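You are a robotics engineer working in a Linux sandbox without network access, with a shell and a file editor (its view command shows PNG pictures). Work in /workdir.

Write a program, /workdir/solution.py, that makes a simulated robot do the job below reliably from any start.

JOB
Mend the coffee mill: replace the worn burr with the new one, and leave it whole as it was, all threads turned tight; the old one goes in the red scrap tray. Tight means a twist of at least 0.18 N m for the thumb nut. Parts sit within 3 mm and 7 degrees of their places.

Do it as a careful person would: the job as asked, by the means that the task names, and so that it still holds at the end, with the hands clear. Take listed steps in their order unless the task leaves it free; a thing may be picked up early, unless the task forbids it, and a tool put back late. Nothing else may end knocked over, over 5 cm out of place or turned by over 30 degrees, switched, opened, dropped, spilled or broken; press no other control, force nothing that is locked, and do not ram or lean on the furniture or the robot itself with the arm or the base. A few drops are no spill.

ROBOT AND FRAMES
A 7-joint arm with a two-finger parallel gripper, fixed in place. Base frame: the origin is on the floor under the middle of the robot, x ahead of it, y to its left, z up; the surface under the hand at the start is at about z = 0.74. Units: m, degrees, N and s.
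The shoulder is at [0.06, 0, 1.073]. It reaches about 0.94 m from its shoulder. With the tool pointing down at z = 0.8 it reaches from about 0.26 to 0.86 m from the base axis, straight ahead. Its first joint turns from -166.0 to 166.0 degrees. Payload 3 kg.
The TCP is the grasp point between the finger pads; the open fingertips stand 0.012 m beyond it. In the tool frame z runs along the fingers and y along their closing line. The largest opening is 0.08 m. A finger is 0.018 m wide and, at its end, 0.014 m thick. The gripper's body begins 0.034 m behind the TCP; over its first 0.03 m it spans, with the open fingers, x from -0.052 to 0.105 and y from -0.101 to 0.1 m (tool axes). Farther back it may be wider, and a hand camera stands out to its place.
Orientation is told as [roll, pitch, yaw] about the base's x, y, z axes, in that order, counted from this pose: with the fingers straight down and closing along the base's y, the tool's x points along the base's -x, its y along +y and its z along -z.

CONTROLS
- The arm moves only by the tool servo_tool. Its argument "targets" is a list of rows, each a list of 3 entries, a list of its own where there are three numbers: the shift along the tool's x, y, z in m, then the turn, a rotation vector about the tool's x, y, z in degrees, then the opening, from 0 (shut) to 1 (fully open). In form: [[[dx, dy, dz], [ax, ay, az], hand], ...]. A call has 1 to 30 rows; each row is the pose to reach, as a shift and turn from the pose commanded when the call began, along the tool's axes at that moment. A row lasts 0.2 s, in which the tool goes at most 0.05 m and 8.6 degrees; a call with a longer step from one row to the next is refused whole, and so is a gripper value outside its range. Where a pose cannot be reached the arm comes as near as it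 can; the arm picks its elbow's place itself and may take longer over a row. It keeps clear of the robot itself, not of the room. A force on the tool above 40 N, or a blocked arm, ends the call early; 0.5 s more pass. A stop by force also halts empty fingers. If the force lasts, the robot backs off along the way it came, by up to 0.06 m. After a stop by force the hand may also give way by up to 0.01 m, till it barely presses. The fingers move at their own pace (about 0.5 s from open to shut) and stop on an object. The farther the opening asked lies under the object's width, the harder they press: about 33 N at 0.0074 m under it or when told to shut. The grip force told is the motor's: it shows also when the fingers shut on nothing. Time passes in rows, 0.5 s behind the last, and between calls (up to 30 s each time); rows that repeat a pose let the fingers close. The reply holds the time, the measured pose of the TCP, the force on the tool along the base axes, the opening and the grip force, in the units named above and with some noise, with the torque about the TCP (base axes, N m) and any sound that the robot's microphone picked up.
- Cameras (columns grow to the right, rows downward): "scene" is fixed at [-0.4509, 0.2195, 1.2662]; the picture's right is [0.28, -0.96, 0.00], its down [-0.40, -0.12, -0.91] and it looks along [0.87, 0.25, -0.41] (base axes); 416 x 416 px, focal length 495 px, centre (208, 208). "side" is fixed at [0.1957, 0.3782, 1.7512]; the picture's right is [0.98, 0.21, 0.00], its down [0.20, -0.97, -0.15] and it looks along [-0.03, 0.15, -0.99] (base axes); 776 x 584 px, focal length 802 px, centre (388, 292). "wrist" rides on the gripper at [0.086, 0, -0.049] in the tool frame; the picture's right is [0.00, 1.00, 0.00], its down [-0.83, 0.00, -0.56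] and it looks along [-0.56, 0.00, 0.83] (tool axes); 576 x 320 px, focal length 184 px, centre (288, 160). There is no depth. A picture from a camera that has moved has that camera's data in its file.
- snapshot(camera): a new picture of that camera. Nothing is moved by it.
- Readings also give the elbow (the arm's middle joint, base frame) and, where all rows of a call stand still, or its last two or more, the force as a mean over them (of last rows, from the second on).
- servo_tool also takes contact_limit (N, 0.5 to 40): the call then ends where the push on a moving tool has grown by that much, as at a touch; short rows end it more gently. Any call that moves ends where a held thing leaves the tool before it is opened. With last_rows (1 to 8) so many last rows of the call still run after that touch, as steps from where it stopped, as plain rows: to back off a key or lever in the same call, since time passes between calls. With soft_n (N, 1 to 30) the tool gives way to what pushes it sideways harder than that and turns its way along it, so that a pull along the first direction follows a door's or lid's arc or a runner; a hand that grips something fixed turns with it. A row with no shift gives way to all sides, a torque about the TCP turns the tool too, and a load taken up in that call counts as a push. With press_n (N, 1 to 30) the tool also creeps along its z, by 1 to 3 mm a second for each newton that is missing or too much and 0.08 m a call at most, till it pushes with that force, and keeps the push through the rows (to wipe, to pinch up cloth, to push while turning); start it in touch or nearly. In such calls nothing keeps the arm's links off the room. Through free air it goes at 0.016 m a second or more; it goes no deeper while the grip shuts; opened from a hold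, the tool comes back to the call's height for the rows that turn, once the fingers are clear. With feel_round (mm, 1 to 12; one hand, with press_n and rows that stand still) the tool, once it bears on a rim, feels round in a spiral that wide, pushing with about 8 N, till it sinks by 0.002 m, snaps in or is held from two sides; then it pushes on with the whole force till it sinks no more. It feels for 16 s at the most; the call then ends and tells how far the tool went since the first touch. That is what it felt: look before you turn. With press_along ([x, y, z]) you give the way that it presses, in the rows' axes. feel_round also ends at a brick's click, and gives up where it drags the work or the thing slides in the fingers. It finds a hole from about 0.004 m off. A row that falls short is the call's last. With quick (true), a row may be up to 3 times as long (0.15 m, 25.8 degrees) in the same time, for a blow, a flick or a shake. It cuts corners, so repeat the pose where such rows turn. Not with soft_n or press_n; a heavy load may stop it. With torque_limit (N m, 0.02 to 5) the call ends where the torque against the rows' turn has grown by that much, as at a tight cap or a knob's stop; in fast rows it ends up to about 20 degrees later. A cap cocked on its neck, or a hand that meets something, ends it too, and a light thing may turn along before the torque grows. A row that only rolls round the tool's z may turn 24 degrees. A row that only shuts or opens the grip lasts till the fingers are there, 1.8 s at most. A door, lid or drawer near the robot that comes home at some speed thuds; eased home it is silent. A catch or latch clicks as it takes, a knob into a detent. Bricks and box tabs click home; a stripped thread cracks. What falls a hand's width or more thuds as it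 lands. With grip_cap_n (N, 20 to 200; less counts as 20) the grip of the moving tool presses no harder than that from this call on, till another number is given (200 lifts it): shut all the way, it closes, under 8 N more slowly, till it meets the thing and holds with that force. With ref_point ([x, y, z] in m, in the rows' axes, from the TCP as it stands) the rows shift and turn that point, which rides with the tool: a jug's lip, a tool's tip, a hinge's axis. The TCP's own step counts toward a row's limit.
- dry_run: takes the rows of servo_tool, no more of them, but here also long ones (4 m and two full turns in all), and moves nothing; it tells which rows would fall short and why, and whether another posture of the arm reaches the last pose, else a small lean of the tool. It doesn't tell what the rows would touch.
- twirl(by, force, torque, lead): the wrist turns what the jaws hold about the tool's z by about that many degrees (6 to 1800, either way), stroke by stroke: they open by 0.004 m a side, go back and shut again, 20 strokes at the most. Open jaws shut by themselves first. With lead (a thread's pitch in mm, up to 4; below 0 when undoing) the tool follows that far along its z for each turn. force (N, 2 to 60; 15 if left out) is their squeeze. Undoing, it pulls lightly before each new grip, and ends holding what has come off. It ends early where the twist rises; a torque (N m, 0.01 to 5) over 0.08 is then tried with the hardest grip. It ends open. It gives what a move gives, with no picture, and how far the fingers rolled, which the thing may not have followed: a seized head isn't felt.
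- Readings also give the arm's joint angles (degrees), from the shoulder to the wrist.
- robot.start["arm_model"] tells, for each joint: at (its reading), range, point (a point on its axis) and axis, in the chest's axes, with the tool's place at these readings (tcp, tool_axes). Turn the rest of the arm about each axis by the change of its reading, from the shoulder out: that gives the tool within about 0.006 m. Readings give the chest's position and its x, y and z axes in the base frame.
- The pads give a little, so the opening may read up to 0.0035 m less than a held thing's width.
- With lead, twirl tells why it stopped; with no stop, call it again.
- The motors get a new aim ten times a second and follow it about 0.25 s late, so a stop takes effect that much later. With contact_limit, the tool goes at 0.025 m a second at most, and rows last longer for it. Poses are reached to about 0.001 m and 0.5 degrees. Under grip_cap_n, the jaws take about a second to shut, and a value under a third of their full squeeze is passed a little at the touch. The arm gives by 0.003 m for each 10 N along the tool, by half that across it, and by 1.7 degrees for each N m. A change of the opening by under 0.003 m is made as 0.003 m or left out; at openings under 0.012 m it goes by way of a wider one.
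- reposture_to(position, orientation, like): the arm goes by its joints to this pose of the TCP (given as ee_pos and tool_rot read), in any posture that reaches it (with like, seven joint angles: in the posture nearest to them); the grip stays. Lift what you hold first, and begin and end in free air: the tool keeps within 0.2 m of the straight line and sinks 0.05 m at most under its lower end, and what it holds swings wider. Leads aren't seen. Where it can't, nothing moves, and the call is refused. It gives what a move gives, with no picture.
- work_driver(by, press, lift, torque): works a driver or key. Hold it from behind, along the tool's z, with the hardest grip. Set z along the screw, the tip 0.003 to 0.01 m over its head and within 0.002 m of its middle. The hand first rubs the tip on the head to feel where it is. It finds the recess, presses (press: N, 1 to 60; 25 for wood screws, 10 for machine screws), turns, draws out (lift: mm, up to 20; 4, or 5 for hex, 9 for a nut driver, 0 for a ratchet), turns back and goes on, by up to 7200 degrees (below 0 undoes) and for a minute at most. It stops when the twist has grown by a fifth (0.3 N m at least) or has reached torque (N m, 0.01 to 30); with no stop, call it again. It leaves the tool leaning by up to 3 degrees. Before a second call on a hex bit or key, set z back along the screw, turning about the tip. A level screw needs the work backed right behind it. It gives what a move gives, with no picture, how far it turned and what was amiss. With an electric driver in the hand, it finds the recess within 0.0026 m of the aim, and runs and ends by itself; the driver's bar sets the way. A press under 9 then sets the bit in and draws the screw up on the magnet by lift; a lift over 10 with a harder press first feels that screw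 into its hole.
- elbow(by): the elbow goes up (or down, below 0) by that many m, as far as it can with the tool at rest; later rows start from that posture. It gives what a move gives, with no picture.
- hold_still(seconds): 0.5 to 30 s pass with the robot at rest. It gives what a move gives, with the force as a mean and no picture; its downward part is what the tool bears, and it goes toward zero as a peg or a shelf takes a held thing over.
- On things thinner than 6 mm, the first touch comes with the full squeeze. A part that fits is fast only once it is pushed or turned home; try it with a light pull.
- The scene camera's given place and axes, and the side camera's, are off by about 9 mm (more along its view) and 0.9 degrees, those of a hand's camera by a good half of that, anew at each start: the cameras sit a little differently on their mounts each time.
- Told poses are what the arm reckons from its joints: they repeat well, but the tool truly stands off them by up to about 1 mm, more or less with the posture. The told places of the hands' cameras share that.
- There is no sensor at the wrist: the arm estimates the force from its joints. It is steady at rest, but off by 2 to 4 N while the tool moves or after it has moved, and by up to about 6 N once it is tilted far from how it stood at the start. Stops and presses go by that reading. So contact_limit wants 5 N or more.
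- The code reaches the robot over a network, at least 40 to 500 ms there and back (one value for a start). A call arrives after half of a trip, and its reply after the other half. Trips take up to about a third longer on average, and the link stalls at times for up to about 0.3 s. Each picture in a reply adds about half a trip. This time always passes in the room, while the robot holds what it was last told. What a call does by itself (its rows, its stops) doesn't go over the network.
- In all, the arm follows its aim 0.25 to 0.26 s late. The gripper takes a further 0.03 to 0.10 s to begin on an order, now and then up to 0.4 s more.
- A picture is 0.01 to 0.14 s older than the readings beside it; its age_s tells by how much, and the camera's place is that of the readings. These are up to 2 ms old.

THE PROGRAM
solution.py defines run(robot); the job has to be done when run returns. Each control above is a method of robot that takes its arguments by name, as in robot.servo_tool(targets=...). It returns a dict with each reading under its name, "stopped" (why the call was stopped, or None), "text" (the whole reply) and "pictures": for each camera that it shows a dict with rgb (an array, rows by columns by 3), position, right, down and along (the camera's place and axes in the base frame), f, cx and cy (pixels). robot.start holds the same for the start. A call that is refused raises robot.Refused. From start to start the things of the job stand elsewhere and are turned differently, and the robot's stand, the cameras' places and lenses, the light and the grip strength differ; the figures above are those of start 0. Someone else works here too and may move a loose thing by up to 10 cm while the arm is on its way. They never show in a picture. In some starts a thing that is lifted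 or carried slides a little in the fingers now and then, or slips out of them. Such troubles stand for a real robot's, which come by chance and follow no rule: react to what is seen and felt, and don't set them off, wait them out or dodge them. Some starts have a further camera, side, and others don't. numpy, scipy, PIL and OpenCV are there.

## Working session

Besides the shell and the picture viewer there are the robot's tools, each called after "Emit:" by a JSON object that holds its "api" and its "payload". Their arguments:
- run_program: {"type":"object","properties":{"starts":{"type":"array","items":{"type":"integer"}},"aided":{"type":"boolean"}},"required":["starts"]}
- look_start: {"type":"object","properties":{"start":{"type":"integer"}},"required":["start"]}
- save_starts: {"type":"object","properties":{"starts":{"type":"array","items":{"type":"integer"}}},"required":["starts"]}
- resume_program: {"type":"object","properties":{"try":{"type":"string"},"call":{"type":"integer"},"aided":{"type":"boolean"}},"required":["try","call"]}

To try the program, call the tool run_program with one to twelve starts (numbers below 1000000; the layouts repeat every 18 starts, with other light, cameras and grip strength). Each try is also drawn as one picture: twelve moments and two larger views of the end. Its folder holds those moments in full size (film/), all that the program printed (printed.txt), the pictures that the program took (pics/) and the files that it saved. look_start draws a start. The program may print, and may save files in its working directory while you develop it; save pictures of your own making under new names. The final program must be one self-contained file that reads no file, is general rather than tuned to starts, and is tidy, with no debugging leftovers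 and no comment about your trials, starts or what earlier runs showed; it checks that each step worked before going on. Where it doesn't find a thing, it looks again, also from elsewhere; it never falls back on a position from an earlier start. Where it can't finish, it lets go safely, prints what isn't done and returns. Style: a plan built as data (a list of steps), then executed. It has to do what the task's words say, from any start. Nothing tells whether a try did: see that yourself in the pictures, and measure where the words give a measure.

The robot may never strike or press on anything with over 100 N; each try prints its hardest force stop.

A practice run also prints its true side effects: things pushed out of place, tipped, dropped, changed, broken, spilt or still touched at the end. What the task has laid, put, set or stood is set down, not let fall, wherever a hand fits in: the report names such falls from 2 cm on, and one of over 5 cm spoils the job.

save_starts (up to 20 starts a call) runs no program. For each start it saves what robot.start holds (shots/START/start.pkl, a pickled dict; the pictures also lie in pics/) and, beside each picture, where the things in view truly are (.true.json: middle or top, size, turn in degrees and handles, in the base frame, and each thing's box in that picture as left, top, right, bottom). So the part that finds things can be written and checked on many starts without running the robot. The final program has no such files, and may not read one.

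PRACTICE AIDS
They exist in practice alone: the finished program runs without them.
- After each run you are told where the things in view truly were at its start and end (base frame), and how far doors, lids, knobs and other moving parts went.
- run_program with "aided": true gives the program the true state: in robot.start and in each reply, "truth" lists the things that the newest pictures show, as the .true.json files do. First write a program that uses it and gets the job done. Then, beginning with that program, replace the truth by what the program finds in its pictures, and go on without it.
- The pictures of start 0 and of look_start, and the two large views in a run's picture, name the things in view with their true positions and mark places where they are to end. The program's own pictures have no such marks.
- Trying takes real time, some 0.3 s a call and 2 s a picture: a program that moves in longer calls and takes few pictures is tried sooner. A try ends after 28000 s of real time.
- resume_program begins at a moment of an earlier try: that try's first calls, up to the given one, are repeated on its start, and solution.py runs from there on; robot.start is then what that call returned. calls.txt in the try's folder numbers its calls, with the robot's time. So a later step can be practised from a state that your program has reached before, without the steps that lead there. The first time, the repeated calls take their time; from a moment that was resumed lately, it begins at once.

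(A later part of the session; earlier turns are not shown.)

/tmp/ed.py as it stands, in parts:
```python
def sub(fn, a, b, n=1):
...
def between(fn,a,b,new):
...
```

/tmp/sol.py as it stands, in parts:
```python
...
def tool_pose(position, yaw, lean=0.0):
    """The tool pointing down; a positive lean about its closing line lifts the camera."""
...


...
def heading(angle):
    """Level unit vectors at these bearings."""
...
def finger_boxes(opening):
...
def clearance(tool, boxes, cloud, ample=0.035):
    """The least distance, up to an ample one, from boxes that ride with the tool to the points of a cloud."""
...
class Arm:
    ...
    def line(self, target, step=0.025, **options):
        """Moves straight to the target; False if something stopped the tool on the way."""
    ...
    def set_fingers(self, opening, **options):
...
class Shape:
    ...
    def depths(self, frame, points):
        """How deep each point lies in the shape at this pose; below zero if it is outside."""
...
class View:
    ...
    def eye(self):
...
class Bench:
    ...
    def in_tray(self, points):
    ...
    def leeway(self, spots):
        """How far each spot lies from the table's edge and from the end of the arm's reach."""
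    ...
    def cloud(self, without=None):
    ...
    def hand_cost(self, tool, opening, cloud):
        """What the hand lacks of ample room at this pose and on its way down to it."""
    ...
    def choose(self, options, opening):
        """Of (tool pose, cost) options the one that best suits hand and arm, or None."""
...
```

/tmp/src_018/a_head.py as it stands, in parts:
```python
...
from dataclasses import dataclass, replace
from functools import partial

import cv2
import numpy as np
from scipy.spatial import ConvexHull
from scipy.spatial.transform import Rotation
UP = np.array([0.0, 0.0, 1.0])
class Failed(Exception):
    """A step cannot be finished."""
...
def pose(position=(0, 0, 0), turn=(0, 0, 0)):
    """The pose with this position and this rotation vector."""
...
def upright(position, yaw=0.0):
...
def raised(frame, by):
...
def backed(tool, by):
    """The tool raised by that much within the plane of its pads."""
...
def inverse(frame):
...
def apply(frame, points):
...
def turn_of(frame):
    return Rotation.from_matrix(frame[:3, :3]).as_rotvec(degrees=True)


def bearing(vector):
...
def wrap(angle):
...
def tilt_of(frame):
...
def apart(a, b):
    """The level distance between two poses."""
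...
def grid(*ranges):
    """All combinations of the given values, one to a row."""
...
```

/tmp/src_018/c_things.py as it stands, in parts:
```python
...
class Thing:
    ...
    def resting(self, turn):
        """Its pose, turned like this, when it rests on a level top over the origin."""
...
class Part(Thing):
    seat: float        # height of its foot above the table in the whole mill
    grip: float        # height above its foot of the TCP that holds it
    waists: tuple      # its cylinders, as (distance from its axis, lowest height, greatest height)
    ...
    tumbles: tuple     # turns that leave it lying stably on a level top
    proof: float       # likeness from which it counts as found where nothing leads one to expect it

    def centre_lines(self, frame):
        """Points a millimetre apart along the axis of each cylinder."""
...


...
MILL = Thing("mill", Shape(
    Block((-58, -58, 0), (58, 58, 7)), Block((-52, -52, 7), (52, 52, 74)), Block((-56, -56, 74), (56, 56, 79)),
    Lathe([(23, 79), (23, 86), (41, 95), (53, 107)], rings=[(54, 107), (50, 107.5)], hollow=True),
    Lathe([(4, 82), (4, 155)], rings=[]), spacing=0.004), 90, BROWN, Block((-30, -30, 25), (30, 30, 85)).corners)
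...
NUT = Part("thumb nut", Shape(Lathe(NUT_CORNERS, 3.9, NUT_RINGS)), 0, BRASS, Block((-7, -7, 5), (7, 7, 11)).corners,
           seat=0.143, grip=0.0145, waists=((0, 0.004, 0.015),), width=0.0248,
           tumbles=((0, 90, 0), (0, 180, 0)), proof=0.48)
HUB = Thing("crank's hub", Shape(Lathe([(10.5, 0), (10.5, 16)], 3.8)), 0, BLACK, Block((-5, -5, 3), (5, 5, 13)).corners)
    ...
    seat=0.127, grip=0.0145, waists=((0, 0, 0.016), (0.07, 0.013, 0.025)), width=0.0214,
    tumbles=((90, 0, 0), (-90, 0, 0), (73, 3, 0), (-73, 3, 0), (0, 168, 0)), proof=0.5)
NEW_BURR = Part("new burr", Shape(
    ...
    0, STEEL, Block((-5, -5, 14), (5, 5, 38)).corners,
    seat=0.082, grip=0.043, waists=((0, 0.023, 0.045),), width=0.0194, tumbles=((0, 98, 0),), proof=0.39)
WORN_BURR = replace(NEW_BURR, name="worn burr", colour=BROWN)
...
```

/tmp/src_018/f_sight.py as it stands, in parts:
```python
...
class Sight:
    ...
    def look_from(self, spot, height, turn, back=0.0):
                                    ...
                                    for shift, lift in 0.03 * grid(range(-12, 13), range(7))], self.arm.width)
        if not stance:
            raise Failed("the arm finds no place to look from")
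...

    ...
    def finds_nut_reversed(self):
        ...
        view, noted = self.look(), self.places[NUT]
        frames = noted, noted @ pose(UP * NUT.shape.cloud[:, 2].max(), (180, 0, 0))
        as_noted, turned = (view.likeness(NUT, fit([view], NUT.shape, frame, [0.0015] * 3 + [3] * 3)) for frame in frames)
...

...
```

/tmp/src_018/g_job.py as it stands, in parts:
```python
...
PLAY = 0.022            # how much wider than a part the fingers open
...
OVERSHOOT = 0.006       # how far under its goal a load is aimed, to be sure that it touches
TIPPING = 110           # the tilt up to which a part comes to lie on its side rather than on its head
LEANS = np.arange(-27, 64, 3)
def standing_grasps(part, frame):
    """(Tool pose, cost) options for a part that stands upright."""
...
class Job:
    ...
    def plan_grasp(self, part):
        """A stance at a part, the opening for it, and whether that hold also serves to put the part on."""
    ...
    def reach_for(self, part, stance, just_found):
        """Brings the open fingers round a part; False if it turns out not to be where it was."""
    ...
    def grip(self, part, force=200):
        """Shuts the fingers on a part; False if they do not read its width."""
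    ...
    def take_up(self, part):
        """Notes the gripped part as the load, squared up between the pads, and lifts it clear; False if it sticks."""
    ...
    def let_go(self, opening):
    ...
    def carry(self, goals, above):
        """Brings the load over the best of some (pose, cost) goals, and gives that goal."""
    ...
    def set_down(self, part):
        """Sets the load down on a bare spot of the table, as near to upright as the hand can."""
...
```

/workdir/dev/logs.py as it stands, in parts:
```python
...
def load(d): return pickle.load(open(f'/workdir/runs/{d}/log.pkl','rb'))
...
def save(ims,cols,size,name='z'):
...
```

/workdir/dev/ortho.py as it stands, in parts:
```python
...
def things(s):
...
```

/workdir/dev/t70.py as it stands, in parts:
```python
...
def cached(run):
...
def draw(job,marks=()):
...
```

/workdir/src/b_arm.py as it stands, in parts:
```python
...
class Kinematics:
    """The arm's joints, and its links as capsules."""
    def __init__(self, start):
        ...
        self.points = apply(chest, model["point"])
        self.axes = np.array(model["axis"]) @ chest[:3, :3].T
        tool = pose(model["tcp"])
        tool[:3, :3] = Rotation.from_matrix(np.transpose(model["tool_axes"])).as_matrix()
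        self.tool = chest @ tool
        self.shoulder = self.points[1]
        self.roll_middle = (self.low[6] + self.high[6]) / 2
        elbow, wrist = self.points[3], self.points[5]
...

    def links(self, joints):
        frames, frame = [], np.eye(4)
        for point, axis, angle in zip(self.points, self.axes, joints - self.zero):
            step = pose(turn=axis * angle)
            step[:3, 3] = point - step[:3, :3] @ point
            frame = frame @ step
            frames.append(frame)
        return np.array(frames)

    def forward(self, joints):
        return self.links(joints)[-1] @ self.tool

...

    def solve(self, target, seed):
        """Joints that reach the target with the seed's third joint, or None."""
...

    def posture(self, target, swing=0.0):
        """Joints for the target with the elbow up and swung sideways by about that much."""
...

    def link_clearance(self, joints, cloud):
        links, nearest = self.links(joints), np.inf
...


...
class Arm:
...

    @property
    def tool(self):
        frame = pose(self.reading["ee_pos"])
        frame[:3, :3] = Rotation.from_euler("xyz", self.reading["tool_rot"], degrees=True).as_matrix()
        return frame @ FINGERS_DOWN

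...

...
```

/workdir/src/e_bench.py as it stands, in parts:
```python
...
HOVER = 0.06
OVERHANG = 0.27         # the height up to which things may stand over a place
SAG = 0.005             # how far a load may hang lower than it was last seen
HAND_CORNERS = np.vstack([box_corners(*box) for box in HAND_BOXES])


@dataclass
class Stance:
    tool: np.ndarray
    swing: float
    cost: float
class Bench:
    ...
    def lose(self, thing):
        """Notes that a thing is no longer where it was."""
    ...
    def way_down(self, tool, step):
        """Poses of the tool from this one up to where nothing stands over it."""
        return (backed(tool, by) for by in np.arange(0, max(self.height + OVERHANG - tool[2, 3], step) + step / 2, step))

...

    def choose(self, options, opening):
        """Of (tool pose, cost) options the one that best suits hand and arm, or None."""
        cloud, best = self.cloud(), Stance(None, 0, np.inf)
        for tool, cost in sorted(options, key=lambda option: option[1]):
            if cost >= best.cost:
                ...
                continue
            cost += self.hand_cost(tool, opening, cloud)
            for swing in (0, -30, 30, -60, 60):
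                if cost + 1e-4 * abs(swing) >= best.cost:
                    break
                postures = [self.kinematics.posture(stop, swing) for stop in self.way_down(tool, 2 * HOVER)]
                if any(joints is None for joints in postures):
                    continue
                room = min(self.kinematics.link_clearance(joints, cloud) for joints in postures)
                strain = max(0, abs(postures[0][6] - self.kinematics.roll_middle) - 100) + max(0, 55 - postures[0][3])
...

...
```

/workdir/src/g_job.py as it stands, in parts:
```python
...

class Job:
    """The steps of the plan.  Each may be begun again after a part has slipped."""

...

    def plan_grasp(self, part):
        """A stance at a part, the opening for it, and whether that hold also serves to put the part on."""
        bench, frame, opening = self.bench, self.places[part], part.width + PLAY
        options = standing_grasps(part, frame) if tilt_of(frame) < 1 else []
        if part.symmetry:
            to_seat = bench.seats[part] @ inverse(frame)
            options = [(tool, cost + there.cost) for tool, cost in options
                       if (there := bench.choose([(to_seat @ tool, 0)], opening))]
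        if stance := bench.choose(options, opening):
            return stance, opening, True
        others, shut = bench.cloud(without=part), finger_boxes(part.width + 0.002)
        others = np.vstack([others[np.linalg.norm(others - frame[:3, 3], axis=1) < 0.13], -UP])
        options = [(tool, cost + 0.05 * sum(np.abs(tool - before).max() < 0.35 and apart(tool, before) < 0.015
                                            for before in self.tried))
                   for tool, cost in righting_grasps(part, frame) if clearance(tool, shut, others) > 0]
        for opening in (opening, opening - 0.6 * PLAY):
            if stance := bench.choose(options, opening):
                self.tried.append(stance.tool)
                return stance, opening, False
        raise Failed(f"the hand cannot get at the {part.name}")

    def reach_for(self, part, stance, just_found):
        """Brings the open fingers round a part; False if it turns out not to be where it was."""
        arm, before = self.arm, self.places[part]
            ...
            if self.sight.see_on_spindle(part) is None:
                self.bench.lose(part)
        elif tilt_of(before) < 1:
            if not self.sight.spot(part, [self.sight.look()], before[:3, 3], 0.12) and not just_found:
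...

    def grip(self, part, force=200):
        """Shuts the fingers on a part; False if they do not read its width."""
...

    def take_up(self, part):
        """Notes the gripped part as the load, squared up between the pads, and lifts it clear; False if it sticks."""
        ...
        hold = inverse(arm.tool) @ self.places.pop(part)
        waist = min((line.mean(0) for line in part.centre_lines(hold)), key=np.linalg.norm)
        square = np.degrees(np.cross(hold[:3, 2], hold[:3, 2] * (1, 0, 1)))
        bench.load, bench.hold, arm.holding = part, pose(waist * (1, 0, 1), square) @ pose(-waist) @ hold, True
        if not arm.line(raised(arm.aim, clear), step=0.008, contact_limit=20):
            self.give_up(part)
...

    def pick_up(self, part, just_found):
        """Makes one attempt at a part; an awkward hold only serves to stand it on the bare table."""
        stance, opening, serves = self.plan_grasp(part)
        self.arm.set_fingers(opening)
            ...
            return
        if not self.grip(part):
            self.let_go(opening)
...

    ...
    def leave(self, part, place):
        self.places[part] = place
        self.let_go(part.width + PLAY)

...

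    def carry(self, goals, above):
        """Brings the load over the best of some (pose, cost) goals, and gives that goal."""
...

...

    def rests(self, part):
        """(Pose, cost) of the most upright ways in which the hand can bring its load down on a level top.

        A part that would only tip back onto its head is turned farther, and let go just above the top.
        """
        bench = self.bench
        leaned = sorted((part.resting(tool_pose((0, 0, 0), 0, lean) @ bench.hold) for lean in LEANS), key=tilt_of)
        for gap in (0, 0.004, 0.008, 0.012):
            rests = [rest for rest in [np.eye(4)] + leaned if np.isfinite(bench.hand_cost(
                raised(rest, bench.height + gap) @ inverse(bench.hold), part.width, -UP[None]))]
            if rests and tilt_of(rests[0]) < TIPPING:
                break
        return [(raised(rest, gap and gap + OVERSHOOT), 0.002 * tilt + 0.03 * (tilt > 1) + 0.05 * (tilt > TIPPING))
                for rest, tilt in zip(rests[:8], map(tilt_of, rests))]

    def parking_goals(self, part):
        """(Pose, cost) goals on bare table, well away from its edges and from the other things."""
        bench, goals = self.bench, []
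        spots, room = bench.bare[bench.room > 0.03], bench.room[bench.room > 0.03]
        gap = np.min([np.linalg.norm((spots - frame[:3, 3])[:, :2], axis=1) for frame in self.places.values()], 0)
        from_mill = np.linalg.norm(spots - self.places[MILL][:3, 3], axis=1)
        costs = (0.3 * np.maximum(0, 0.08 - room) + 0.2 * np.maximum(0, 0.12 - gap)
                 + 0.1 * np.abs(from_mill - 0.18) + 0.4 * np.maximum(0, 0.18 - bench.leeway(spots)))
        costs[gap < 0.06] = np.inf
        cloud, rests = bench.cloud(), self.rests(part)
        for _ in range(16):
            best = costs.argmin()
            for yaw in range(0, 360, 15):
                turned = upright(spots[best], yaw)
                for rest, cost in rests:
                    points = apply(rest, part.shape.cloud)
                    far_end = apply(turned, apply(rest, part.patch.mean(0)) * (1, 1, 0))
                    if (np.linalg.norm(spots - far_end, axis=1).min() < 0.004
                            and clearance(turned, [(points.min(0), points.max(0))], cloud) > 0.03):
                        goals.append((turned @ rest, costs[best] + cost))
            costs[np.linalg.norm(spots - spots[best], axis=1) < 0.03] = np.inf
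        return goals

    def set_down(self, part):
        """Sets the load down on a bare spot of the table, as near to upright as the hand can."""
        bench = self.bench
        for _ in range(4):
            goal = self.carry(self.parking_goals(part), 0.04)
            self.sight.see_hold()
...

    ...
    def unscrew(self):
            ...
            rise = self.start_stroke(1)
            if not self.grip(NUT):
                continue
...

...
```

```bash
cd /workdir/dev; export OMP_NUM_THREADS=1; cat t74.py t77.py 2>/dev/null; python - <<'E'
from t70 import *
job=cached('015_start46')
print({t.name:np.round(f[:2,3],3).tolist() for t,f in job.places.items()}, job.arm.kinematics.shoulder)
job2=cached('016_start57')
print({t.name:np.round(f[:2,3],3).tolist() for t,f in job2.places.items()})
save([('46',draw(job)),('57',draw(job2,[((.58,-.652),(255,255,255))]))],2,(600,600))
E
```

```text
{'mill': [0.63, 0.43], 'leaflet stand': [0.648, 0.145], 'scrap tray': [0.48, 0.517], 'new burr': [0.61, 0.31], 'worn burr': [0.48, 0.517], 'thumb nut': [0.734, 0.314], 'crank': [0.506, 0.37]} [5.9900e-02 2.0000e-04 1.0731e+00]
{'mill': [0.566, -0.524], 'leaflet stand': [0.782, -0.71], 'scrap tray': [0.409, -0.518], 'new burr': [0.555, -0.685], 'worn burr': [0.409, -0.518], 'thumb nut': [0.678, -0.384], 'crank': [0.698, -0.324]}
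```

View /workdir/dev/z.png

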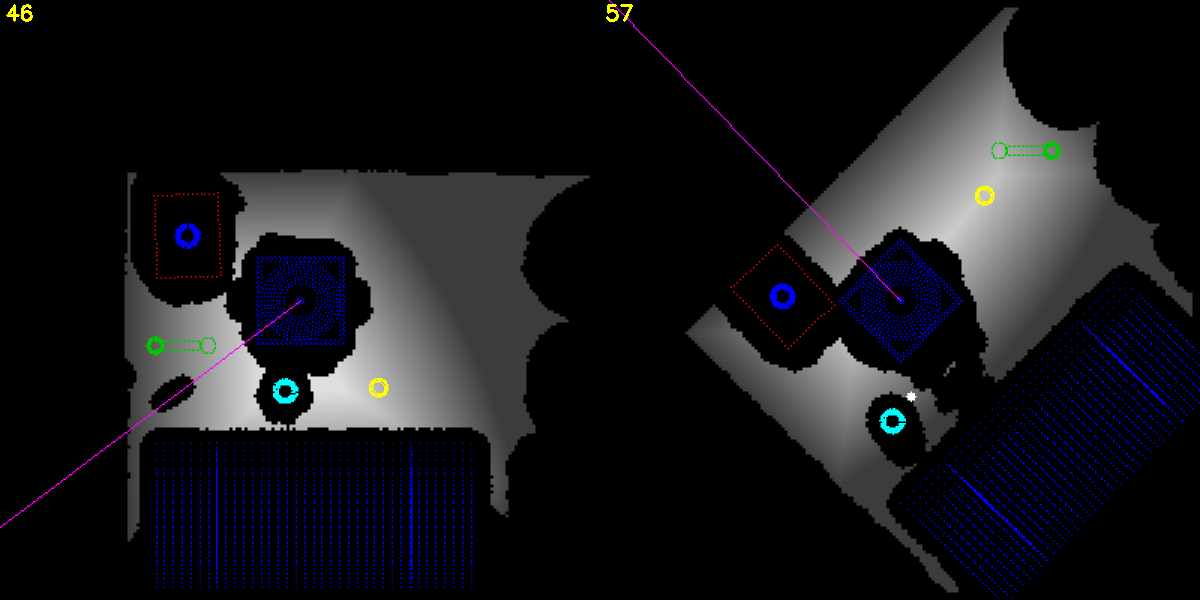

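```bash
cd /workdir/dev; export OMP_NUM_THREADS=1; cat > t80.py <<'E'
from t70 import *
run=sys.argv[1]; job=cached(run); b=job.bench; job.places.pop(S.NEW_BURR)
k=b.kinematics; print(k.low,k.high,k.roll_middle)
spots=b.bare[b.room>0.03]; spots=spots[b.leeway(spots)>0.0]
keep=[]
for s in spots:
    if all(np.linalg.norm(s-q)>0.03 for q in keep): keep.append(s)
ims=[]
for ln,z in ((-24,.016),(45,.016),(57,.04),(-24,.04)):
    im=draw(job); mill=job.places[S.MILL]; px=lambda p:tuple(map(int,(200+(np.asarray(p)[...,:2]-mill[:2,3])*(500,-500)).round()))
    t=time.time()
    for s in keep:
        for yaw in range(0,360,30):
            tool=S.tool_pose(s+S.UP*z,yaw,ln)
            if not np.isfinite(b.hand_cost(tool,.04,b.cloud())): continue
            st=b.choose([(tool,0)],.04)
            cv2.line(im,px(s),px(s-0.014*S.heading(yaw)),(0,255,0) if st else (255,0,0),1)
    ims.append((f'{ln} {z}',im)); print(time.time()-t)
save(ims,2,(600,600),name='z'+sys.argv[2])
E
python t80.py 015_start46 a & python t80.py 016_start57 b; wait
```

```text
[-164.  -99. -164.    6. -164.  -33. -209.] [164.  99. 164. 174. 164. 179. 119.] -45.0
0.4396803379058838
0.445117712020874
6.9911463260650635
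7.295035362243652
[-164.  -99. -164.    6. -164.  -33. -209.] [164.  99. 164. 174. 164. 179. 119.] -45.0
0.38613271713256836
0.4570791721343994
21.26991295814514
18.649775981903076
```

View /workdir/dev/za.png

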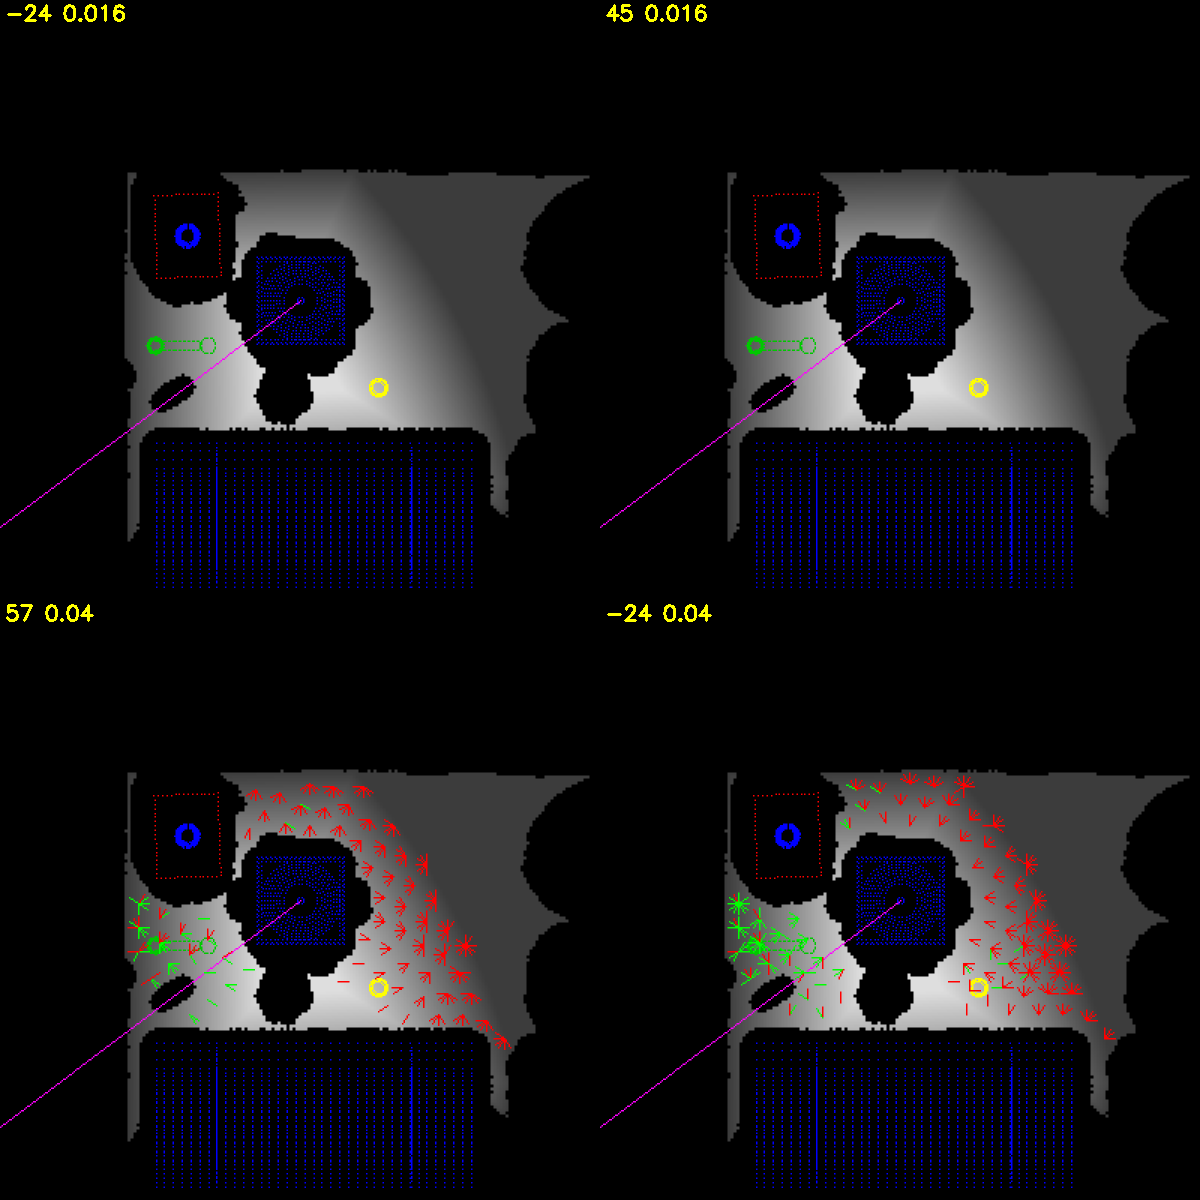

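```bash
cd /workdir/src; cp -r /workdir/src /tmp/src_018b; grep -n "def bare_table" -A32 d_vision.py; grep -n "def disc" -B1 -A14 d_vision.py; grep -n "kinematics\.\|\.links(" *.py; cat ../dev/t48.py
```

```text
287:def bare_table(views, centre, hidden_by):
288-    """Spots of the plain table top round a centre, and for each how far it is bare all round."""
289-    step, count = 0.004, 201
290-    ticks = (np.arange(count) - count // 2) * step
291-    spots = centre + grid(ticks, ticks, [0])
292-    sightings, plain = np.zeros((2, len(spots)))
293-    for view in views:
294-        seen = view.sees(spots, hidden_by)
295-        sightings += seen
296-        plain += seen & (view.sample(cv2.dilate(view.energy, np.ones((3, 3))), view.project(spots)) < 0.035 ** 2)
297-    plain = np.uint8((plain >= 2) & (plain > 0.4 * sightings))
298-    room = cv2.distanceTransform(np.pad(plain.reshape(count, count), 1), cv2.DIST_L2, 5)[1:-1, 1:-1] * step
299-    labels = cv2.connectedComponents(np.uint8(room > 0.012))[1].ravel()
300-    near = (np.linalg.norm(spots - centre, axis=1) < 0.12) & (labels > 0)
301-    joined = np.isin(labels, labels[near])
302-    return spots[joined], room.ravel()[joined]
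197-
198:def disc(centre, radius, step):
199-    """Level spots round a centre."""
200-    ticks = np.arange(-radius, radius + step / 2, step)
201-    spots = grid(ticks, ticks, [0])
202-    return centre + spots[np.linalg.norm(spots, axis=1) <= radius]
203-
204-
205-def ball(centre, radius, step):
206-    spots = grid(*[np.arange(-radius, radius + step / 2, step)] * 3)
207-    return centre + spots[np.linalg.norm(spots, axis=1) <= radius]
208-
209-
210-def likeness(views, thing, frame, hidden_by=()):
211-    """How much the better half of the views look like the thing at this pose."""
212-    values = sorted(view.likeness(thing, frame, hidden_by) for view in views)
b_arm.py:60:        return self.links(joints)[-1] @ self.tool
b_arm.py:71:            links = self.links(joints)
b_arm.py:91:        links, nearest = self.links(joints), np.inf
b_arm.py:184:        return (self.swing(self.kinematics.forward(halfway), halfway, halvings - 1)
e_bench.py:54:        reach = np.linalg.norm((spots - self.kinematics.shoulder)[:, :2], axis=1)
e_bench.py:99:            if not self.kinematics.spans(tool):
e_bench.py:105:                postures = [self.kinematics.posture(stop, swing) for stop in self.way_down(tool, 2 * HOVER)]
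e_bench.py:108:                room = min(self.kinematics.link_clearance(joints, cloud) for joints in postures)
e_bench.py:109:                strain = max(0, abs(postures[0][6] - self.kinematics.roll_middle) - 100) + max(0, 55 - postures[0][3])
e_bench.py:123:            tool = self.kinematics.forward(joints)
e_bench.py:124:            least = min(least, clearance(tool, boxes, cloud), self.kinematics.link_clearance(joints, cloud),
e_bench.py:130:        arm, here, final = self.arm, self.arm.tool, self.kinematics.posture(target, swing)
e_bench.py:140:            postures = [self.kinematics.solve(stops[0], arm.joints), self.kinematics.posture(stops[1], swing), final]
f_sight.py:21:        outward = bearing(spot - self.arm.kinematics.shoulder)
f_sight.py:22:        yaw = outward - self.arm.kinematics.roll_middle + turn
f_sight.py:48:        for turn in sorted((-110, 0, 110), reverse=bool(self.arm.joints[6] < self.arm.kinematics.roll_middle)):
f_sight.py:151:        reach = disc(np.r_[self.arm.kinematics.shoulder[:2], self.bench.height], 0.92, 0.006)
g_job.py:303:        arm, seat, middle = self.arm, self.bench.seats[NUT], self.arm.kinematics.roll_middle
g_job.py:304:        yaw = bearing(seat[:3, 3] - arm.kinematics.shoulder) - middle - sense * STROKE / 2
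from t44 import *
def job_at(run):
    bare,room,mill,P,parks=state(run); job=S.Job(Fake(load(run))); b=job.bench; b.bare,b.room=bare,room
    job.places[S.MILL]=mill
    for t,th in (('L',S.LEAFLET),('T',S.TRAY),('B',S.NEW_BURR)):
        if t in P: job.places[th]=P[t]
    txt=open(f'/workdir/runs/{run}/printed.txt').read()
    y=[x for n,k,r in load(run) for x in (r.get('truth') or []) if x['name']=='mill crank'][0]['yaw']
    b.seats={p:S.raised(mill,p.seat) for p in (S.NUT,S.CRANK,S.WORN_BURR,S.NEW_BURR)}
    b.seats[S.CRANK]=S.upright(b.seats[S.CRANK][:3,3],y)
    job.places.update({p:b.seats[p] for p in (S.NUT,S.CRANK,S.WORN_BURR)})
    job.sight.mount=calib(run)[0]
    return job,parks
if __name__=='__main__':
  ims=[]
  for run in RUNS:
    job,old=job_at(run); b=job.bench; mill=job.places[S.MILL]; new=[]; txt=''
    for part in (S.NUT,S.CRANK):
        st,op,ok=job.plan_grasp(part); b.hold=S.inverse(st.tool)@job.places.pop(part); b.load=part
        s=b.choose([(g@S.inverse(b.hold),c) for g,c in job.parking_goals(part)],op)
        job.places[part]=s.tool@b.hold; b.load=None; new.append(s.tool[:3,3])
    back=[job.plan_grasp(p) for p in (S.CRANK,S.NUT)]
    print(run,'old',np.round(b.leeway(np.array(old)),2),'new',np.round(b.leeway(np.array(new)),2),[(round(x[0].cost,3),x[2]) for x in back],flush=True)
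    im=np.zeros((400,400,3),np.uint8); px=lambda p:(200+(np.asarray(p)[...,:2]-mill[:2,3])*(500,-500)).round().astype(int)
    for u,r in zip(px(b.bare),b.leeway(b.bare)): im[u[1]-1:u[1]+1,u[0]-1:u[0]+1]=int(60+np.clip(r,0,.18)*900)
    for th,f in job.places.items():
        for u in px(S.apply(f,th.shape.cloud)): cv2.circle(im,tuple(map(int,u)),0,{S.NUT:(255,255,0),S.CRANK:(0,200,0),S.TRAY:(255,0,0),S.NEW_BURR:(0,255,255)}.get(th,(0,0,255)),-1)
    ims.append((run,im))
  save(ims,6,(260,260))
```

```bash
cd /workdir/src; python - <<'E'
import sys; sys.path.insert(0,'/tmp')
from ed import *
sub('a_head.py','from functools import partial\n','from functools import partial\nfrom itertools import accumulate\n')
sub('a_head.py','Rotation.from_matrix(frame[:3, :3]).as_rotvec','Rotation.from_matrix(frame[..., :3, :3]).as_rotvec')
sub('b_arm.py','''        self.axes = np.array(model["axis"]) @ chest[:3, :3].T
''','''        self.axes = np.array(model["axis"]) @ chest[:3, :3].T
        self.axes /= np.linalg.norm(self.axes, axis=1, keepdims=True)
        self.twists = np.zeros((7, 4, 4))
        self.twists[:, :3, :3] = np.cross(np.eye(3), self.axes[:, None])
        self.twists[:, :3, 3] = np.cross(self.points, self.axes)
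''')
between('b_arm.py','    def links(self, joints):','    def forward(','''    def links(self, joints):
        """The pose of each link, in one posture or in several."""
        angles = np.radians(joints - self.zero).T[..., None, None]
        return np.array(list(accumulate((np.eye(4) + np.sin(angle) * twist + (1 - np.cos(angle)) * (twist @ twist)
                                         for angle, twist in zip(angles, self.twists)), np.matmul)))

''')
between('b_arm.py','    def solve(self, target, seed):','    def link_clearance(','''    def solve(self, targets, seeds):
        """For each target the joints that reach it with its seed's third joint, or None."""
        targets, joints, free = np.array(targets), np.array(seeds, float), [0, 1, 3, 4, 5, 6]
        for _ in range(30):
            links = self.links(joints)
            tools = links[-1] @ self.tool
            errors = np.c_[(targets - tools)[:, :3, 3], 0.3 * np.radians(turn_of(targets @ inverse(tools)))]
            met = np.linalg.norm(errors, axis=1) < 2e-4
            if met.all():
                break
            twists = (links @ self.twists[:, None] @ inverse(links))[free].swapaxes(0, 1)
            jacobians = np.dstack([(twists @ tools[:, None])[..., :3, 3], 0.3 * twists[..., [2, 0, 1], [1, 2, 0]]])
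            steps = np.degrees(np.linalg.solve(jacobians @ jacobians.swapaxes(1, 2) + 1e-4 * np.eye(6),
                                               jacobians @ errors[..., None])[..., 0])
            joints[:, free] += steps * 25 / np.abs(steps).max(1, keepdims=True, initial=25)
        met &= np.all((joints > self.low + 8) & (joints < self.high - 8), 1) & (joints[:, 3] > 42)
        return [posture if good else None for posture, good in zip(joints, met)]

    def seed(self, target, swing):
        """Rough joints for the target, with the elbow up and swung sideways by about that much."""
        azimuth = bearing(target[:3, 3] - self.shoulder)
        roll = wrap(azimuth - bearing(target[:3, 1]) + 90 - self.roll_middle) + self.roll_middle
        return azimuth - swing / 2, 20, swing, 100, 0, 60, roll

    def postures(self, targets, swings):
        """For each swing of the elbow a list of the joints at all the targets."""
        joints = self.solve(targets * len(swings), [self.seed(target, swing) for swing in swings for target in targets])
        return [joints[first:first + len(targets)] for first in range(0, len(joints), len(targets))]

''')
sub('e_bench.py','''        return (backed(tool, by) for by in np.arange(0, max(self.height + OVERHANG - tool[2, 3], step) + step / 2, step))''','''        return [backed(tool, by) for by in np.arange(0, max(self.height + OVERHANG - tool[2, 3], step) + step / 2, step)]''')
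sub('e_bench.py','''            cost += self.hand_cost(tool, opening, cloud)
            for swing in (0, -30, 30, -60, 60):
                if cost + 1e-4 * abs(swing) >= best.cost:
                    break
                postures = [self.kinematics.posture(stop, swing) for stop in self.way_down(tool, 2 * HOVER)]
                if any(joints is None for joints in postures):
                    continue
''','''            cost += self.hand_cost(tool, opening, cloud)
            if cost >= best.cost:
                continue
            for swing, postures in zip(SWINGS, self.kinematics.postures(self.way_down(tool, 2 * HOVER), SWINGS)):
                if cost + 1e-4 * abs(swing) >= best.cost or any(joints is None for joints in postures):
                    continue
''')
sub('e_bench.py','HAND_CORNERS =','SWINGS = (0, -30, 30, -60, 60)\nHAND_CORNERS =')
sub('e_bench.py','''        arm, here, final = self.arm, self.arm.tool, self.kinematics.posture(target, swing)
''','''        arm, here, solve, seed = self.arm, self.arm.tool, self.kinematics.solve, self.kinematics.seed(target, swing)
        final, = solve([target], [seed])
''')
sub('e_bench.py','''            postures = [self.kinematics.solve(stops[0], arm.joints), self.kinematics.posture(stops[1], swing), final]
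''','''            postures = solve(stops, [arm.joints, seed, seed])
''')
E
cd ../dev; export OMP_NUM_THREADS=1; cat > t81.py <<'E'
from t70 import *
import types
O=types.ModuleType('old'); sys.modules['old']=O; exec(''.join(open(f).read() for f in sorted(glob.glob('/tmp/src_018b/*.py'))),O.__dict__)
job=cached('015_start46'); k=job.bench.kinematics; ko=O.Kinematics(job.arm.robot.start)
rng=np.random.default_rng(0); bad=0; mx=0; t0=t1=0; n=0
for i in range(300):
    t=S.tool_pose(np.r_[S.heading(rng.uniform(-90,90))[:2]*rng.uniform(.4,.9),rng.uniform(.75,1.1)],rng.uniform(0,360),rng.uniform(-30,60))
    a=time.time(); A=[ko.posture(t,s) for s in S.SWINGS]; b=time.time(); B=k.postures([t],S.SWINGS); c=time.time(); t0+=b-a; t1+=c-b
    for x,(y,) in zip(A,B):
        if (x is None)!=(y is None): bad+=1
        elif x is not None: mx=max(mx,np.abs(x-y).max()); n+=1
print(bad,n,mx,t0/300,t1/300)
E
python t81.py
```

```text
0 1042 0.7651080177188785 0.032749186356862386 0.00830089807510376
```

```bash
cd /workdir/src; python - <<'E'
import sys; sys.path.insert(0,'/tmp')
from ed import *
# things
sub('c_things.py','''    proof: float       # likeness''','''    steady: float      # the tilt up to which it falls back onto its foot
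    proof: float       # likeness''')
sub('c_things.py','''    def centre_lines(self, frame):''','''    @property
    def length(self):
        return self.shape.solids[0].heights[-1]

    def centre_lines(self, frame):''')
sub('c_things.py','(0, 180, 0)), proof=0.48)','(0, 180, 0)), steady=55, proof=0.48)')
sub('c_things.py','(0, 168, 0)), proof=0.5)','(0, 168, 0)), steady=38, proof=0.5)')
sub('c_things.py','tumbles=((0, 98, 0),), proof=0.39)','tumbles=((0, 98, 0),), steady=38, proof=0.39)')
sub('f_sight.py','NUT.shape.cloud[:, 2].max()','NUT.length',2)
# bench
sub('e_bench.py','''    def choose(self, options, opening):
        """Of (tool pose, cost) options the one that best suits hand and arm, or None."""''','''    def choose(self, options, opening, sequel=None):
        """Of (tool pose, cost) options the one that best suits hand, arm and the cost of its sequel, or None."""''')
sub('e_bench.py','''            if cost >= best.cost:
                continue
''','''            if sequel and cost < best.cost:
                cost += sequel(tool)
            if cost >= best.cost:
                continue
''')
# job
sub('g_job.py','''class Job:''','''def endwise_grasps(part, frame):
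    """Options for taking a part that lies level by its two ends."""
    middle, axis = apply(frame, UP * part.length / 2), frame[:3, 2]
    return [(tool_pose(middle + UP * lift, bearing(axis) + side + askew, lean), 0.0002 * abs(lean) + 0.002 * abs(askew) + lift)
            for side, askew, lean, lift in grid((-90, 90), (-15, 0, 15), LEANS, (0, 0.003, 0.006)) if abs(axis[2]) < 0.3]


class Job:''')
between('g_job.py','    def plan_grasp(','    def reach_for(','''    def plan_grasp(self, part):
        """A stance at a part, its width and the opening there, and whether that hold also serves to put it on."""
        bench, frame, opening = self.bench, self.places[part], part.width + PLAY
        options = standing_grasps(part, frame) if tilt_of(frame) < 1 else []
        if part.symmetry:
            to_seat = bench.seats[part] @ inverse(frame)
            options = [(tool, cost + there.cost) for tool, cost in options
                       if (there := bench.choose([(to_seat @ tool, 0)], opening))]
        if stance := bench.choose(options, opening):
            return stance, part.width, opening, True
        others = bench.cloud(without=part)
        others = np.vstack([others[np.linalg.norm(others - frame[:3, 3], axis=1) < 0.13], -UP])
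        for grasps, width in ((righting_grasps, part.width), (endwise_grasps, part.length)):
            options = [(tool, cost + 0.05 * sum(np.abs(tool - before).max() < 0.35 and apart(tool, before) < 0.015
                                                for before in self.tried))
                       for tool, cost in grasps(part, frame) if clearance(tool, finger_boxes(width + 0.002), others) > 0]
            for opening in (width + PLAY, width + 0.4 * PLAY):
                if stance := bench.choose(options, opening):
                    self.tried.append(stance.tool)
                    return stance, width, opening, False
        raise Failed(f"the hand cannot get at the {part.name}")

''')
between('g_job.py','    def grip(','    def take_up(','''    def grip(self, width, force=200):
        """Shuts the fingers; False if they do not read this width."""
        self.arm.set_fingers(0, grip_cap_n=force)
        return abs(self.arm.width - width) < 0.003

''')
sub('g_job.py','self.grip(NUT','self.grip(NUT.width',3)
sub('g_job.py','if not self.grip(part):','if not self.grip(width):')
sub('g_job.py','stance, opening, serves = self.plan_grasp','stance, width, opening, serves = self.plan_grasp')
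sub('g_job.py','''        waist = min((line.mean(0) for line in part.centre_lines(hold)), key=np.linalg.norm)
        square = np.degrees(np.cross(hold[:3, 2], hold[:3, 2] * (1, 0, 1)))
        bench.load, bench.hold, arm.holding = part, pose(waist * (1, 0, 1), square) @ pose(-waist) @ hold, True
''','''        if abs(hold[1, 2]) > 0.8:
            middle, free = apply(hold, UP * part.length / 2), (0, 1, 0)
        else:
            middle, free = min((line.mean(0) for line in part.centre_lines(hold)), key=np.linalg.norm), (1, 0, 1)
        square = np.degrees(np.cross(hold[:3, 2], hold[:3, 2] * free))
        bench.load, bench.hold, arm.holding = part, pose(middle * (1, 0, 1), square) @ pose(-middle) @ hold, True
''')
sub('g_job.py','''        self.places[part] = place
        self.let_go(part.width + PLAY)''','''        self.places[part] = place
        self.let_go(self.arm.width + PLAY)''')
sub('g_job.py','''        self.bench.lose(part)
        self.let_go(part.width + PLAY)''','''        self.bench.lose(part)
        self.let_go(max(self.arm.width, part.width) + PLAY)''')
between('g_job.py','    def carry(','        if not stance:','''    def carry(self, goals, above, sequel=None):
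        """Brings the load over the best of some (pose, cost) goals, and gives that goal."""
        part, hold, tool = self.bench.load, self.bench.hold, inverse(self.bench.hold)
        stance = self.bench.choose([(goal @ tool, cost) for goal, cost in goals], self.arm.width + PLAY, sequel)
''')
between('g_job.py','    def rests(','    def set_down(','''    def rests(self, part):
        """(Pose, cost) of the ways in which the hand can leave its load on a level top: standing, or else lying.

        A part that would only tip back onto its head is turned farther, and let go just above the top.
        """
        bench = self.bench
        leaned = [(0, np.eye(4))] + [(lean, part.resting(tool_pose((0, 0, 0), 0, lean) @ bench.hold)) for lean in LEANS]
        for gap in (0, 0.004, 0.008, 0.012):
            rests = [(raised(rest, gap and gap + OVERSHOOT), tilt_of(rest), lean) for lean, rest in leaned if np.isfinite(
                bench.hand_cost(raised(rest, bench.height + gap) @ inverse(bench.hold), self.arm.width, -UP[None]))]
            if any(tilt < TIPPING for _, tilt, _ in rests):
                break
        standing = [(rest, 0.002 * tilt + 0.03 * (tilt > 1)) for rest, tilt, _ in rests if tilt < part.steady]
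        lying = [(rest, 1 + 0.001 * abs(tilt - 85) + 0.0002 * abs(lean) + 0.3 * (tilt > TIPPING))
                 for rest, tilt, lean in rests if tilt >= part.steady]
        return sorted(standing, key=cost_of)[:16:2] + sorted(lying, key=cost_of)[:12:3]

    def righting_cost(self, tool):
        """How hard it will be to stand the load up from where this pose of the tool leaves it."""
        bench, goal = self.bench, tool @ self.bench.hold
        if tilt_of(goal) < bench.load.steady:
            return 0
        waist = np.r_[bench.load.centre_lines(goal)[0].mean(0)[:2], bench.height + 0.02]
        stance = bench.choose([(tool_pose(waist, bearing(goal[:3, 2]) + turn, lean), 0)
                               for turn, lean in ((180, -21), (0, 42))], bench.load.width + PLAY)
        return stance.cost if stance else 0.2

    def parking_goals(self, part):
        """(Pose, cost) goals on bare table, well away from its edges and from the other things."""
        bench, goals = self.bench, []
        spots, room = bench.bare[bench.room > 0.03], bench.room[bench.room > 0.03]
        gap = np.min([np.linalg.norm((spots - frame[:3, 3])[:, :2], axis=1) for frame in self.places.values()], 0)
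        from_mill = np.linalg.norm(spots - self.places[MILL][:3, 3], axis=1)
        costs = (0.3 * np.maximum(0, 0.08 - room) + 0.2 * np.maximum(0, 0.12 - gap)
                 + 0.1 * np.abs(from_mill - 0.18) + 0.4 * np.maximum(0, 0.18 - bench.leeway(spots)))
        costs[gap < 0.05] = np.inf
        cloud, spare = bench.cloud(), KDTree(spots)
        rests = [(rest, cost, apply(rest, part.shape.cloud)) for rest, cost in self.rests(part)]
        for _ in range(48):
            best = costs.argmin()
            near = np.vstack([cloud[np.linalg.norm(cloud - spots[best], axis=1) < 0.13], -UP])
            for yaw in range(0, 360, 15):
                turned = upright(spots[best], yaw)
                for rest, cost, points in rests:
                    if (spare.query(apply(turned, apply(rest, part.patch.mean(0)) * (1, 1, 0)))[0] < 0.004
                            and clearance(turned, [(points.min(0), points.max(0))], near) > 0.025):
                        goals.append((turned @ rest, costs[best] + cost))
            costs[np.linalg.norm(spots - spots[best], axis=1) < 0.03] = np.inf
        return goals

''')
sub('g_job.py','''as near to upright as the hand can."""''','''standing or else so that it can be stood up next."""''')
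sub('g_job.py','self.carry(self.parking_goals(part), 0.04)','self.carry(self.parking_goals(part), 0.04, self.righting_cost)')
sub('a_head.py','import ConvexHull','import ConvexHull, KDTree')
sub('a_head.py','from itertools import accumulate\n','from itertools import accumulate\nfrom operator import itemgetter\n')
sub('e_bench.py','key=lambda option: option[1]','key=cost_of')
sub('e_bench.py','''

@dataclass
class Stance''','''cost_of = itemgetter(1)


@dataclass
class Stance''')
E
sed -n 1,22p e_bench.py; cd ../dev; export OMP_NUM_THREADS=1; cat > t82.py <<'E'
from t70 import *
def put(job,part):
    b=job.bench; t=S.inverse(b.hold)
    return b.choose([(g@t,c) for g,c in job.parking_goals(part)],job.arm.width+S.PLAY,job.righting_cost)
def grab(job,part):
    b=job.bench; st,w,op,ok=job.plan_grasp(part); job.arm.reading=dict(job.arm.reading,grip_width=w)
    hold=S.inverse(st.tool)@job.places.pop(part)
    if abs(hold[1,2])>.8: m,fr=S.apply(hold,S.UP*part.length/2),(0,1,0)
    else: m,fr=min((l.mean(0) for l in part.centre_lines(hold)),key=np.linalg.norm),(1,0,1)
    b.hold=S.pose(m*(1,0,1),np.degrees(np.cross(hold[:3,2],hold[:3,2]*fr)))@S.pose(-m)@hold; b.load=part
    return st,w,ok
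def rounds(job,frame,part=S.NEW_BURR,n=4):
    b=job.bench; job.tried=[]; out=[]
    for k in range(n):
        job.places[part]=frame; b.load=None; t0=time.time()
        try: st,w,ok=grab(job,part)
        except S.Failed: out.append('NOGRASP'); break
        t1=time.time(); s=put(job,part)
        if not s: out.append('NOPARK'); break
        g=s.tool@b.hold
        out.append('%s%.0f/%.3f>%.0f/%.3f t%.0f (%.2f %.2f) y%.0f %.0f+%.0fs'%('E' if w!=part.width else '',lean(st.tool),st.cost,lean(s.tool),s.cost,S.tilt_of(g),*g[:2,3],S.bearing(g[:3,2]),t1-t0,time.time()-t1))
        if S.tilt_of(g)<part.steady:
            job.places[part]=S.upright((*g[:2,3],.74),S.bearing(g[:3,0])); b.load=None
            try: out.append('OK' if job.plan_grasp(part)[-1] else 'STANDS-AWKWARD')
            except S.Failed: out.append('STANDS-NOGRASP')
            break
        if part.symmetry: frame=g
        else: frame=lying(S.apply(g,(0,0,part.length/2))[:2],S.bearing(g[:3,2]),part)
    b.load=None; job.places.pop(part,None)
    return out
if __name__=='__main__':
    run=sys.argv[1]; job=cached(run); xy=[float(a) for a in sys.argv[2:4]]
    for yaw in range(0,360,45): print(run,yaw,rounds(job,lying(xy,yaw)),flush=True)
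E
python t82.py 015_start46 0.62 0.32 > /tmp/o1 2>&1 & python t82.py 016_start57 0.58 -0.652 > /tmp/o2 2>&1; wait; cat /tmp/o1 /tmp/o2
```

```text
# ------------------------------------------------------------------------------ moving

HOVER = 0.06
OVERHANG = 0.27         # the height up to which things may stand over a place
SAG = 0.005             # how far a load may hang lower than it was last seen
SWINGS = (0, -30, 30, -60, 60)
HAND_CORNERS = np.vstack([box_corners(*box) for box in HAND_BOXES])
cost_of = itemgetter(1)


@dataclass
class Stance:
    tool: np.ndarray
    swing: float
    cost: float


class Bench:
    """The things on the table as last seen, and the ways of the arm among them."""

015_start46 0 ['NOGRASP']
015_start46 45 ['-15/0.240>-9/1.134 t104 (0.54 0.32) y179 3+2s', '-24/0.084>63/0.112 t11 (0.53 0.30) y-15 2+3s', 'OK']
015_start46 90 ['-0/0.170>-12/1.116 t86 (0.54 0.32) y180 2+2s', '-24/0.084>63/0.112 t11 (0.53 0.30) y-15 2+3s', 'OK']
015_start46 135 ['NOGRASP']
015_start46 180 ['NOGRASP']
015_start46 225 ['-6/0.135>63/0.147 t29 (0.52 0.30) y-16 2+2s', 'OK']
015_start46 270 ['-0/0.128>-3/1.108 t101 (0.58 0.33) y-165 2+3s', '-24/0.085>63/0.110 t11 (0.53 0.30) y-15 2+3s', 'OK']
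015_start46 315 ['NOGRASP']
016_start57 0 ['NOGRASP']
016_start57 45 ['NOGRASP']
016_start57 90 ['NOGRASP']
016_start57 135 ['NOGRASP']
016_start57 180 ['NOGRASP']
016_start57 225 ['NOGRASP']
016_start57 270 ['NOGRASP']
016_start57 315 ['NOGRASP']
```

```bash
cd /workdir/src; python - <<'E'
import sys; sys.path.insert(0,'/tmp')
from ed import *
between('g_job.py','def endwise_grasps(','class Job:','''def endwise_grasps(part, frame):
    """Options for taking a part that lies level by its two ends."""
    middle, axis, options = apply(frame, UP * part.length / 2), frame[:3, 2], []
    for side, askew, lean in grid((-90, 90), (-20, -10, 0, 10, 20), LEANS[::2]) if abs(axis[2]) < 0.3 else ():
        for shift, lift in grid((-0.007, 0, 0.007), (0, 0.003, 0.006)):
            tool = tool_pose(middle + UP * lift, bearing(axis) + side + askew, lean) @ pose((shift, 0, 0))
            options.append((tool, 0.0002 * abs(lean) + 0.002 * abs(askew) + 2 * abs(shift) + lift))
    return options


''')
E
cd ../dev; export OMP_NUM_THREADS=1; cat > t83.py <<'E'
from t82 import *
def samples(run,part,n,seed=0):
    job=cached(run); b=job.bench; rng=np.random.default_rng(seed+RUNS.index(run)); mill=job.places[S.MILL][:2,3]; home=job.places.pop(part)[:2,3]
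    if part is not S.NEW_BURR: job.places[S.NEW_BURR]=b.seats[S.NEW_BURR]
    if part is S.NUT: job.places[S.CRANK]=b.seats[S.CRANK]
    edges=S.ConvexHull(b.bare[:,:2]).equations; out=[]
    while len(out)<n:
        xy=home+(mill-home)*rng.uniform(0,.7)+rng.normal(0,.04,2)
        f=S.upright((*xy,.74),rng.uniform(0,360))@part.resting(S.pose(turn=part.tumbles[rng.integers(len(part.tumbles))]))
        if (xy@edges[:,:2].T+edges[:,2]).max()>-.01 or b.in_tray(S.apply(f,part.shape.cloud)).any(): continue
        if part.shape.depths(f,b.cloud()).max()>0 or S.MILL.shape.depths(job.places[S.MILL],S.apply(f,part.shape.cloud)).max()>0: continue
        out.append(f)
    return job,out
if __name__=='__main__':
    part={'B':S.NEW_BURR,'N':S.NUT,'C':S.CRANK}[sys.argv[1]]; res=[]
    for run in RUNS[int(sys.argv[2])::2]:
        job,fs=samples(run,part,int(sys.argv[3]))
        for f in fs:
            job.places[part]=f; job.tried=[]; t=time.time()
            try: st,w,op,ok=job.plan_grasp(part); r='E' if w!=part.width else 'R'
            except S.Failed: r='X'
            res.append((run,f,r))
        print(run,''.join(r for q,_,r in res if q==run),flush=True)
    pickle.dump(res,open(f'/tmp/mc_{sys.argv[1]}{sys.argv[2]}.pkl','wb'))
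E
time (python t83.py B 0 12 > /tmp/o1 2>&1 & python t83.py B 1 12 > /tmp/o2 2>&1; wait); cat /tmp/o1 /tmp/o2
```

```text
016_start54 EEXREERRXRRR
016_start56 RRERRRRRRERE
016_start58 ERERRRRERRRR
016_start60 RRERRRRRERER
016_start62 XXRRREERXERR
016_start49 RRRRRERRRRRX
015_start46 REXERXRRRRXX
015_start48 RRRRRRRRRRRX
015_start51 EXEXRRXXRRER
016_start55 RRRRRXRRRRRR
016_start57 RXXRXXXXXXXR
016_start59 XXXXXXXRRXXE
016_start61 RRRRRRRRXRRR
016_start53 RRRRRRRRRERR
015_start45 RREXRRRRRRRR
015_start47 EERERRRRRRRE
015_start50 RRERRRRRRRRR
015_start52 RXRRRRRERREX
real	5m44.555s
user	10m21.700s
sys	0m0.372s
```

```bash
cd /workdir/dev; export OMP_NUM_THREADS=1; cat > t84.py <<'E'
from t83 import *
key=sys.argv[1]; part={'B':S.NEW_BURR,'N':S.NUT,'C':S.CRANK}[key]
res=sum((pickle.load(open(f'/tmp/mc_{key}{i}.pkl','rb')) for i in (0,1)),[]); ims=[]
for run in RUNS:
    if not any(q==run and r=='X' for q,f,r in res): continue
    job,_=samples(run,part,0); mill=job.places[S.MILL]; im=cv2.resize(draw(job)[75:325,75:325],None,fx=2,fy=2,interpolation=cv2.INTER_NEAREST)
    px=lambda p:(250+(np.asarray(p)[...,:2]-mill[:2,3])*(1000,-1000)).round().astype(int)
    for q,f,r in res:
        if q==run and r=='X':
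            cv2.polylines(im,[cv2.convexHull(px(S.apply(f,part.shape.cloud)).astype(np.int32))],True,(255,0,255),1)
    cv2.circle(im,tuple(map(int,px((.06,0)))),800,(0,255,0),1)
    ims.append((run,im))
save(ims,4,(380,380))
E
python t84.py B
```

```text
(no output)
```

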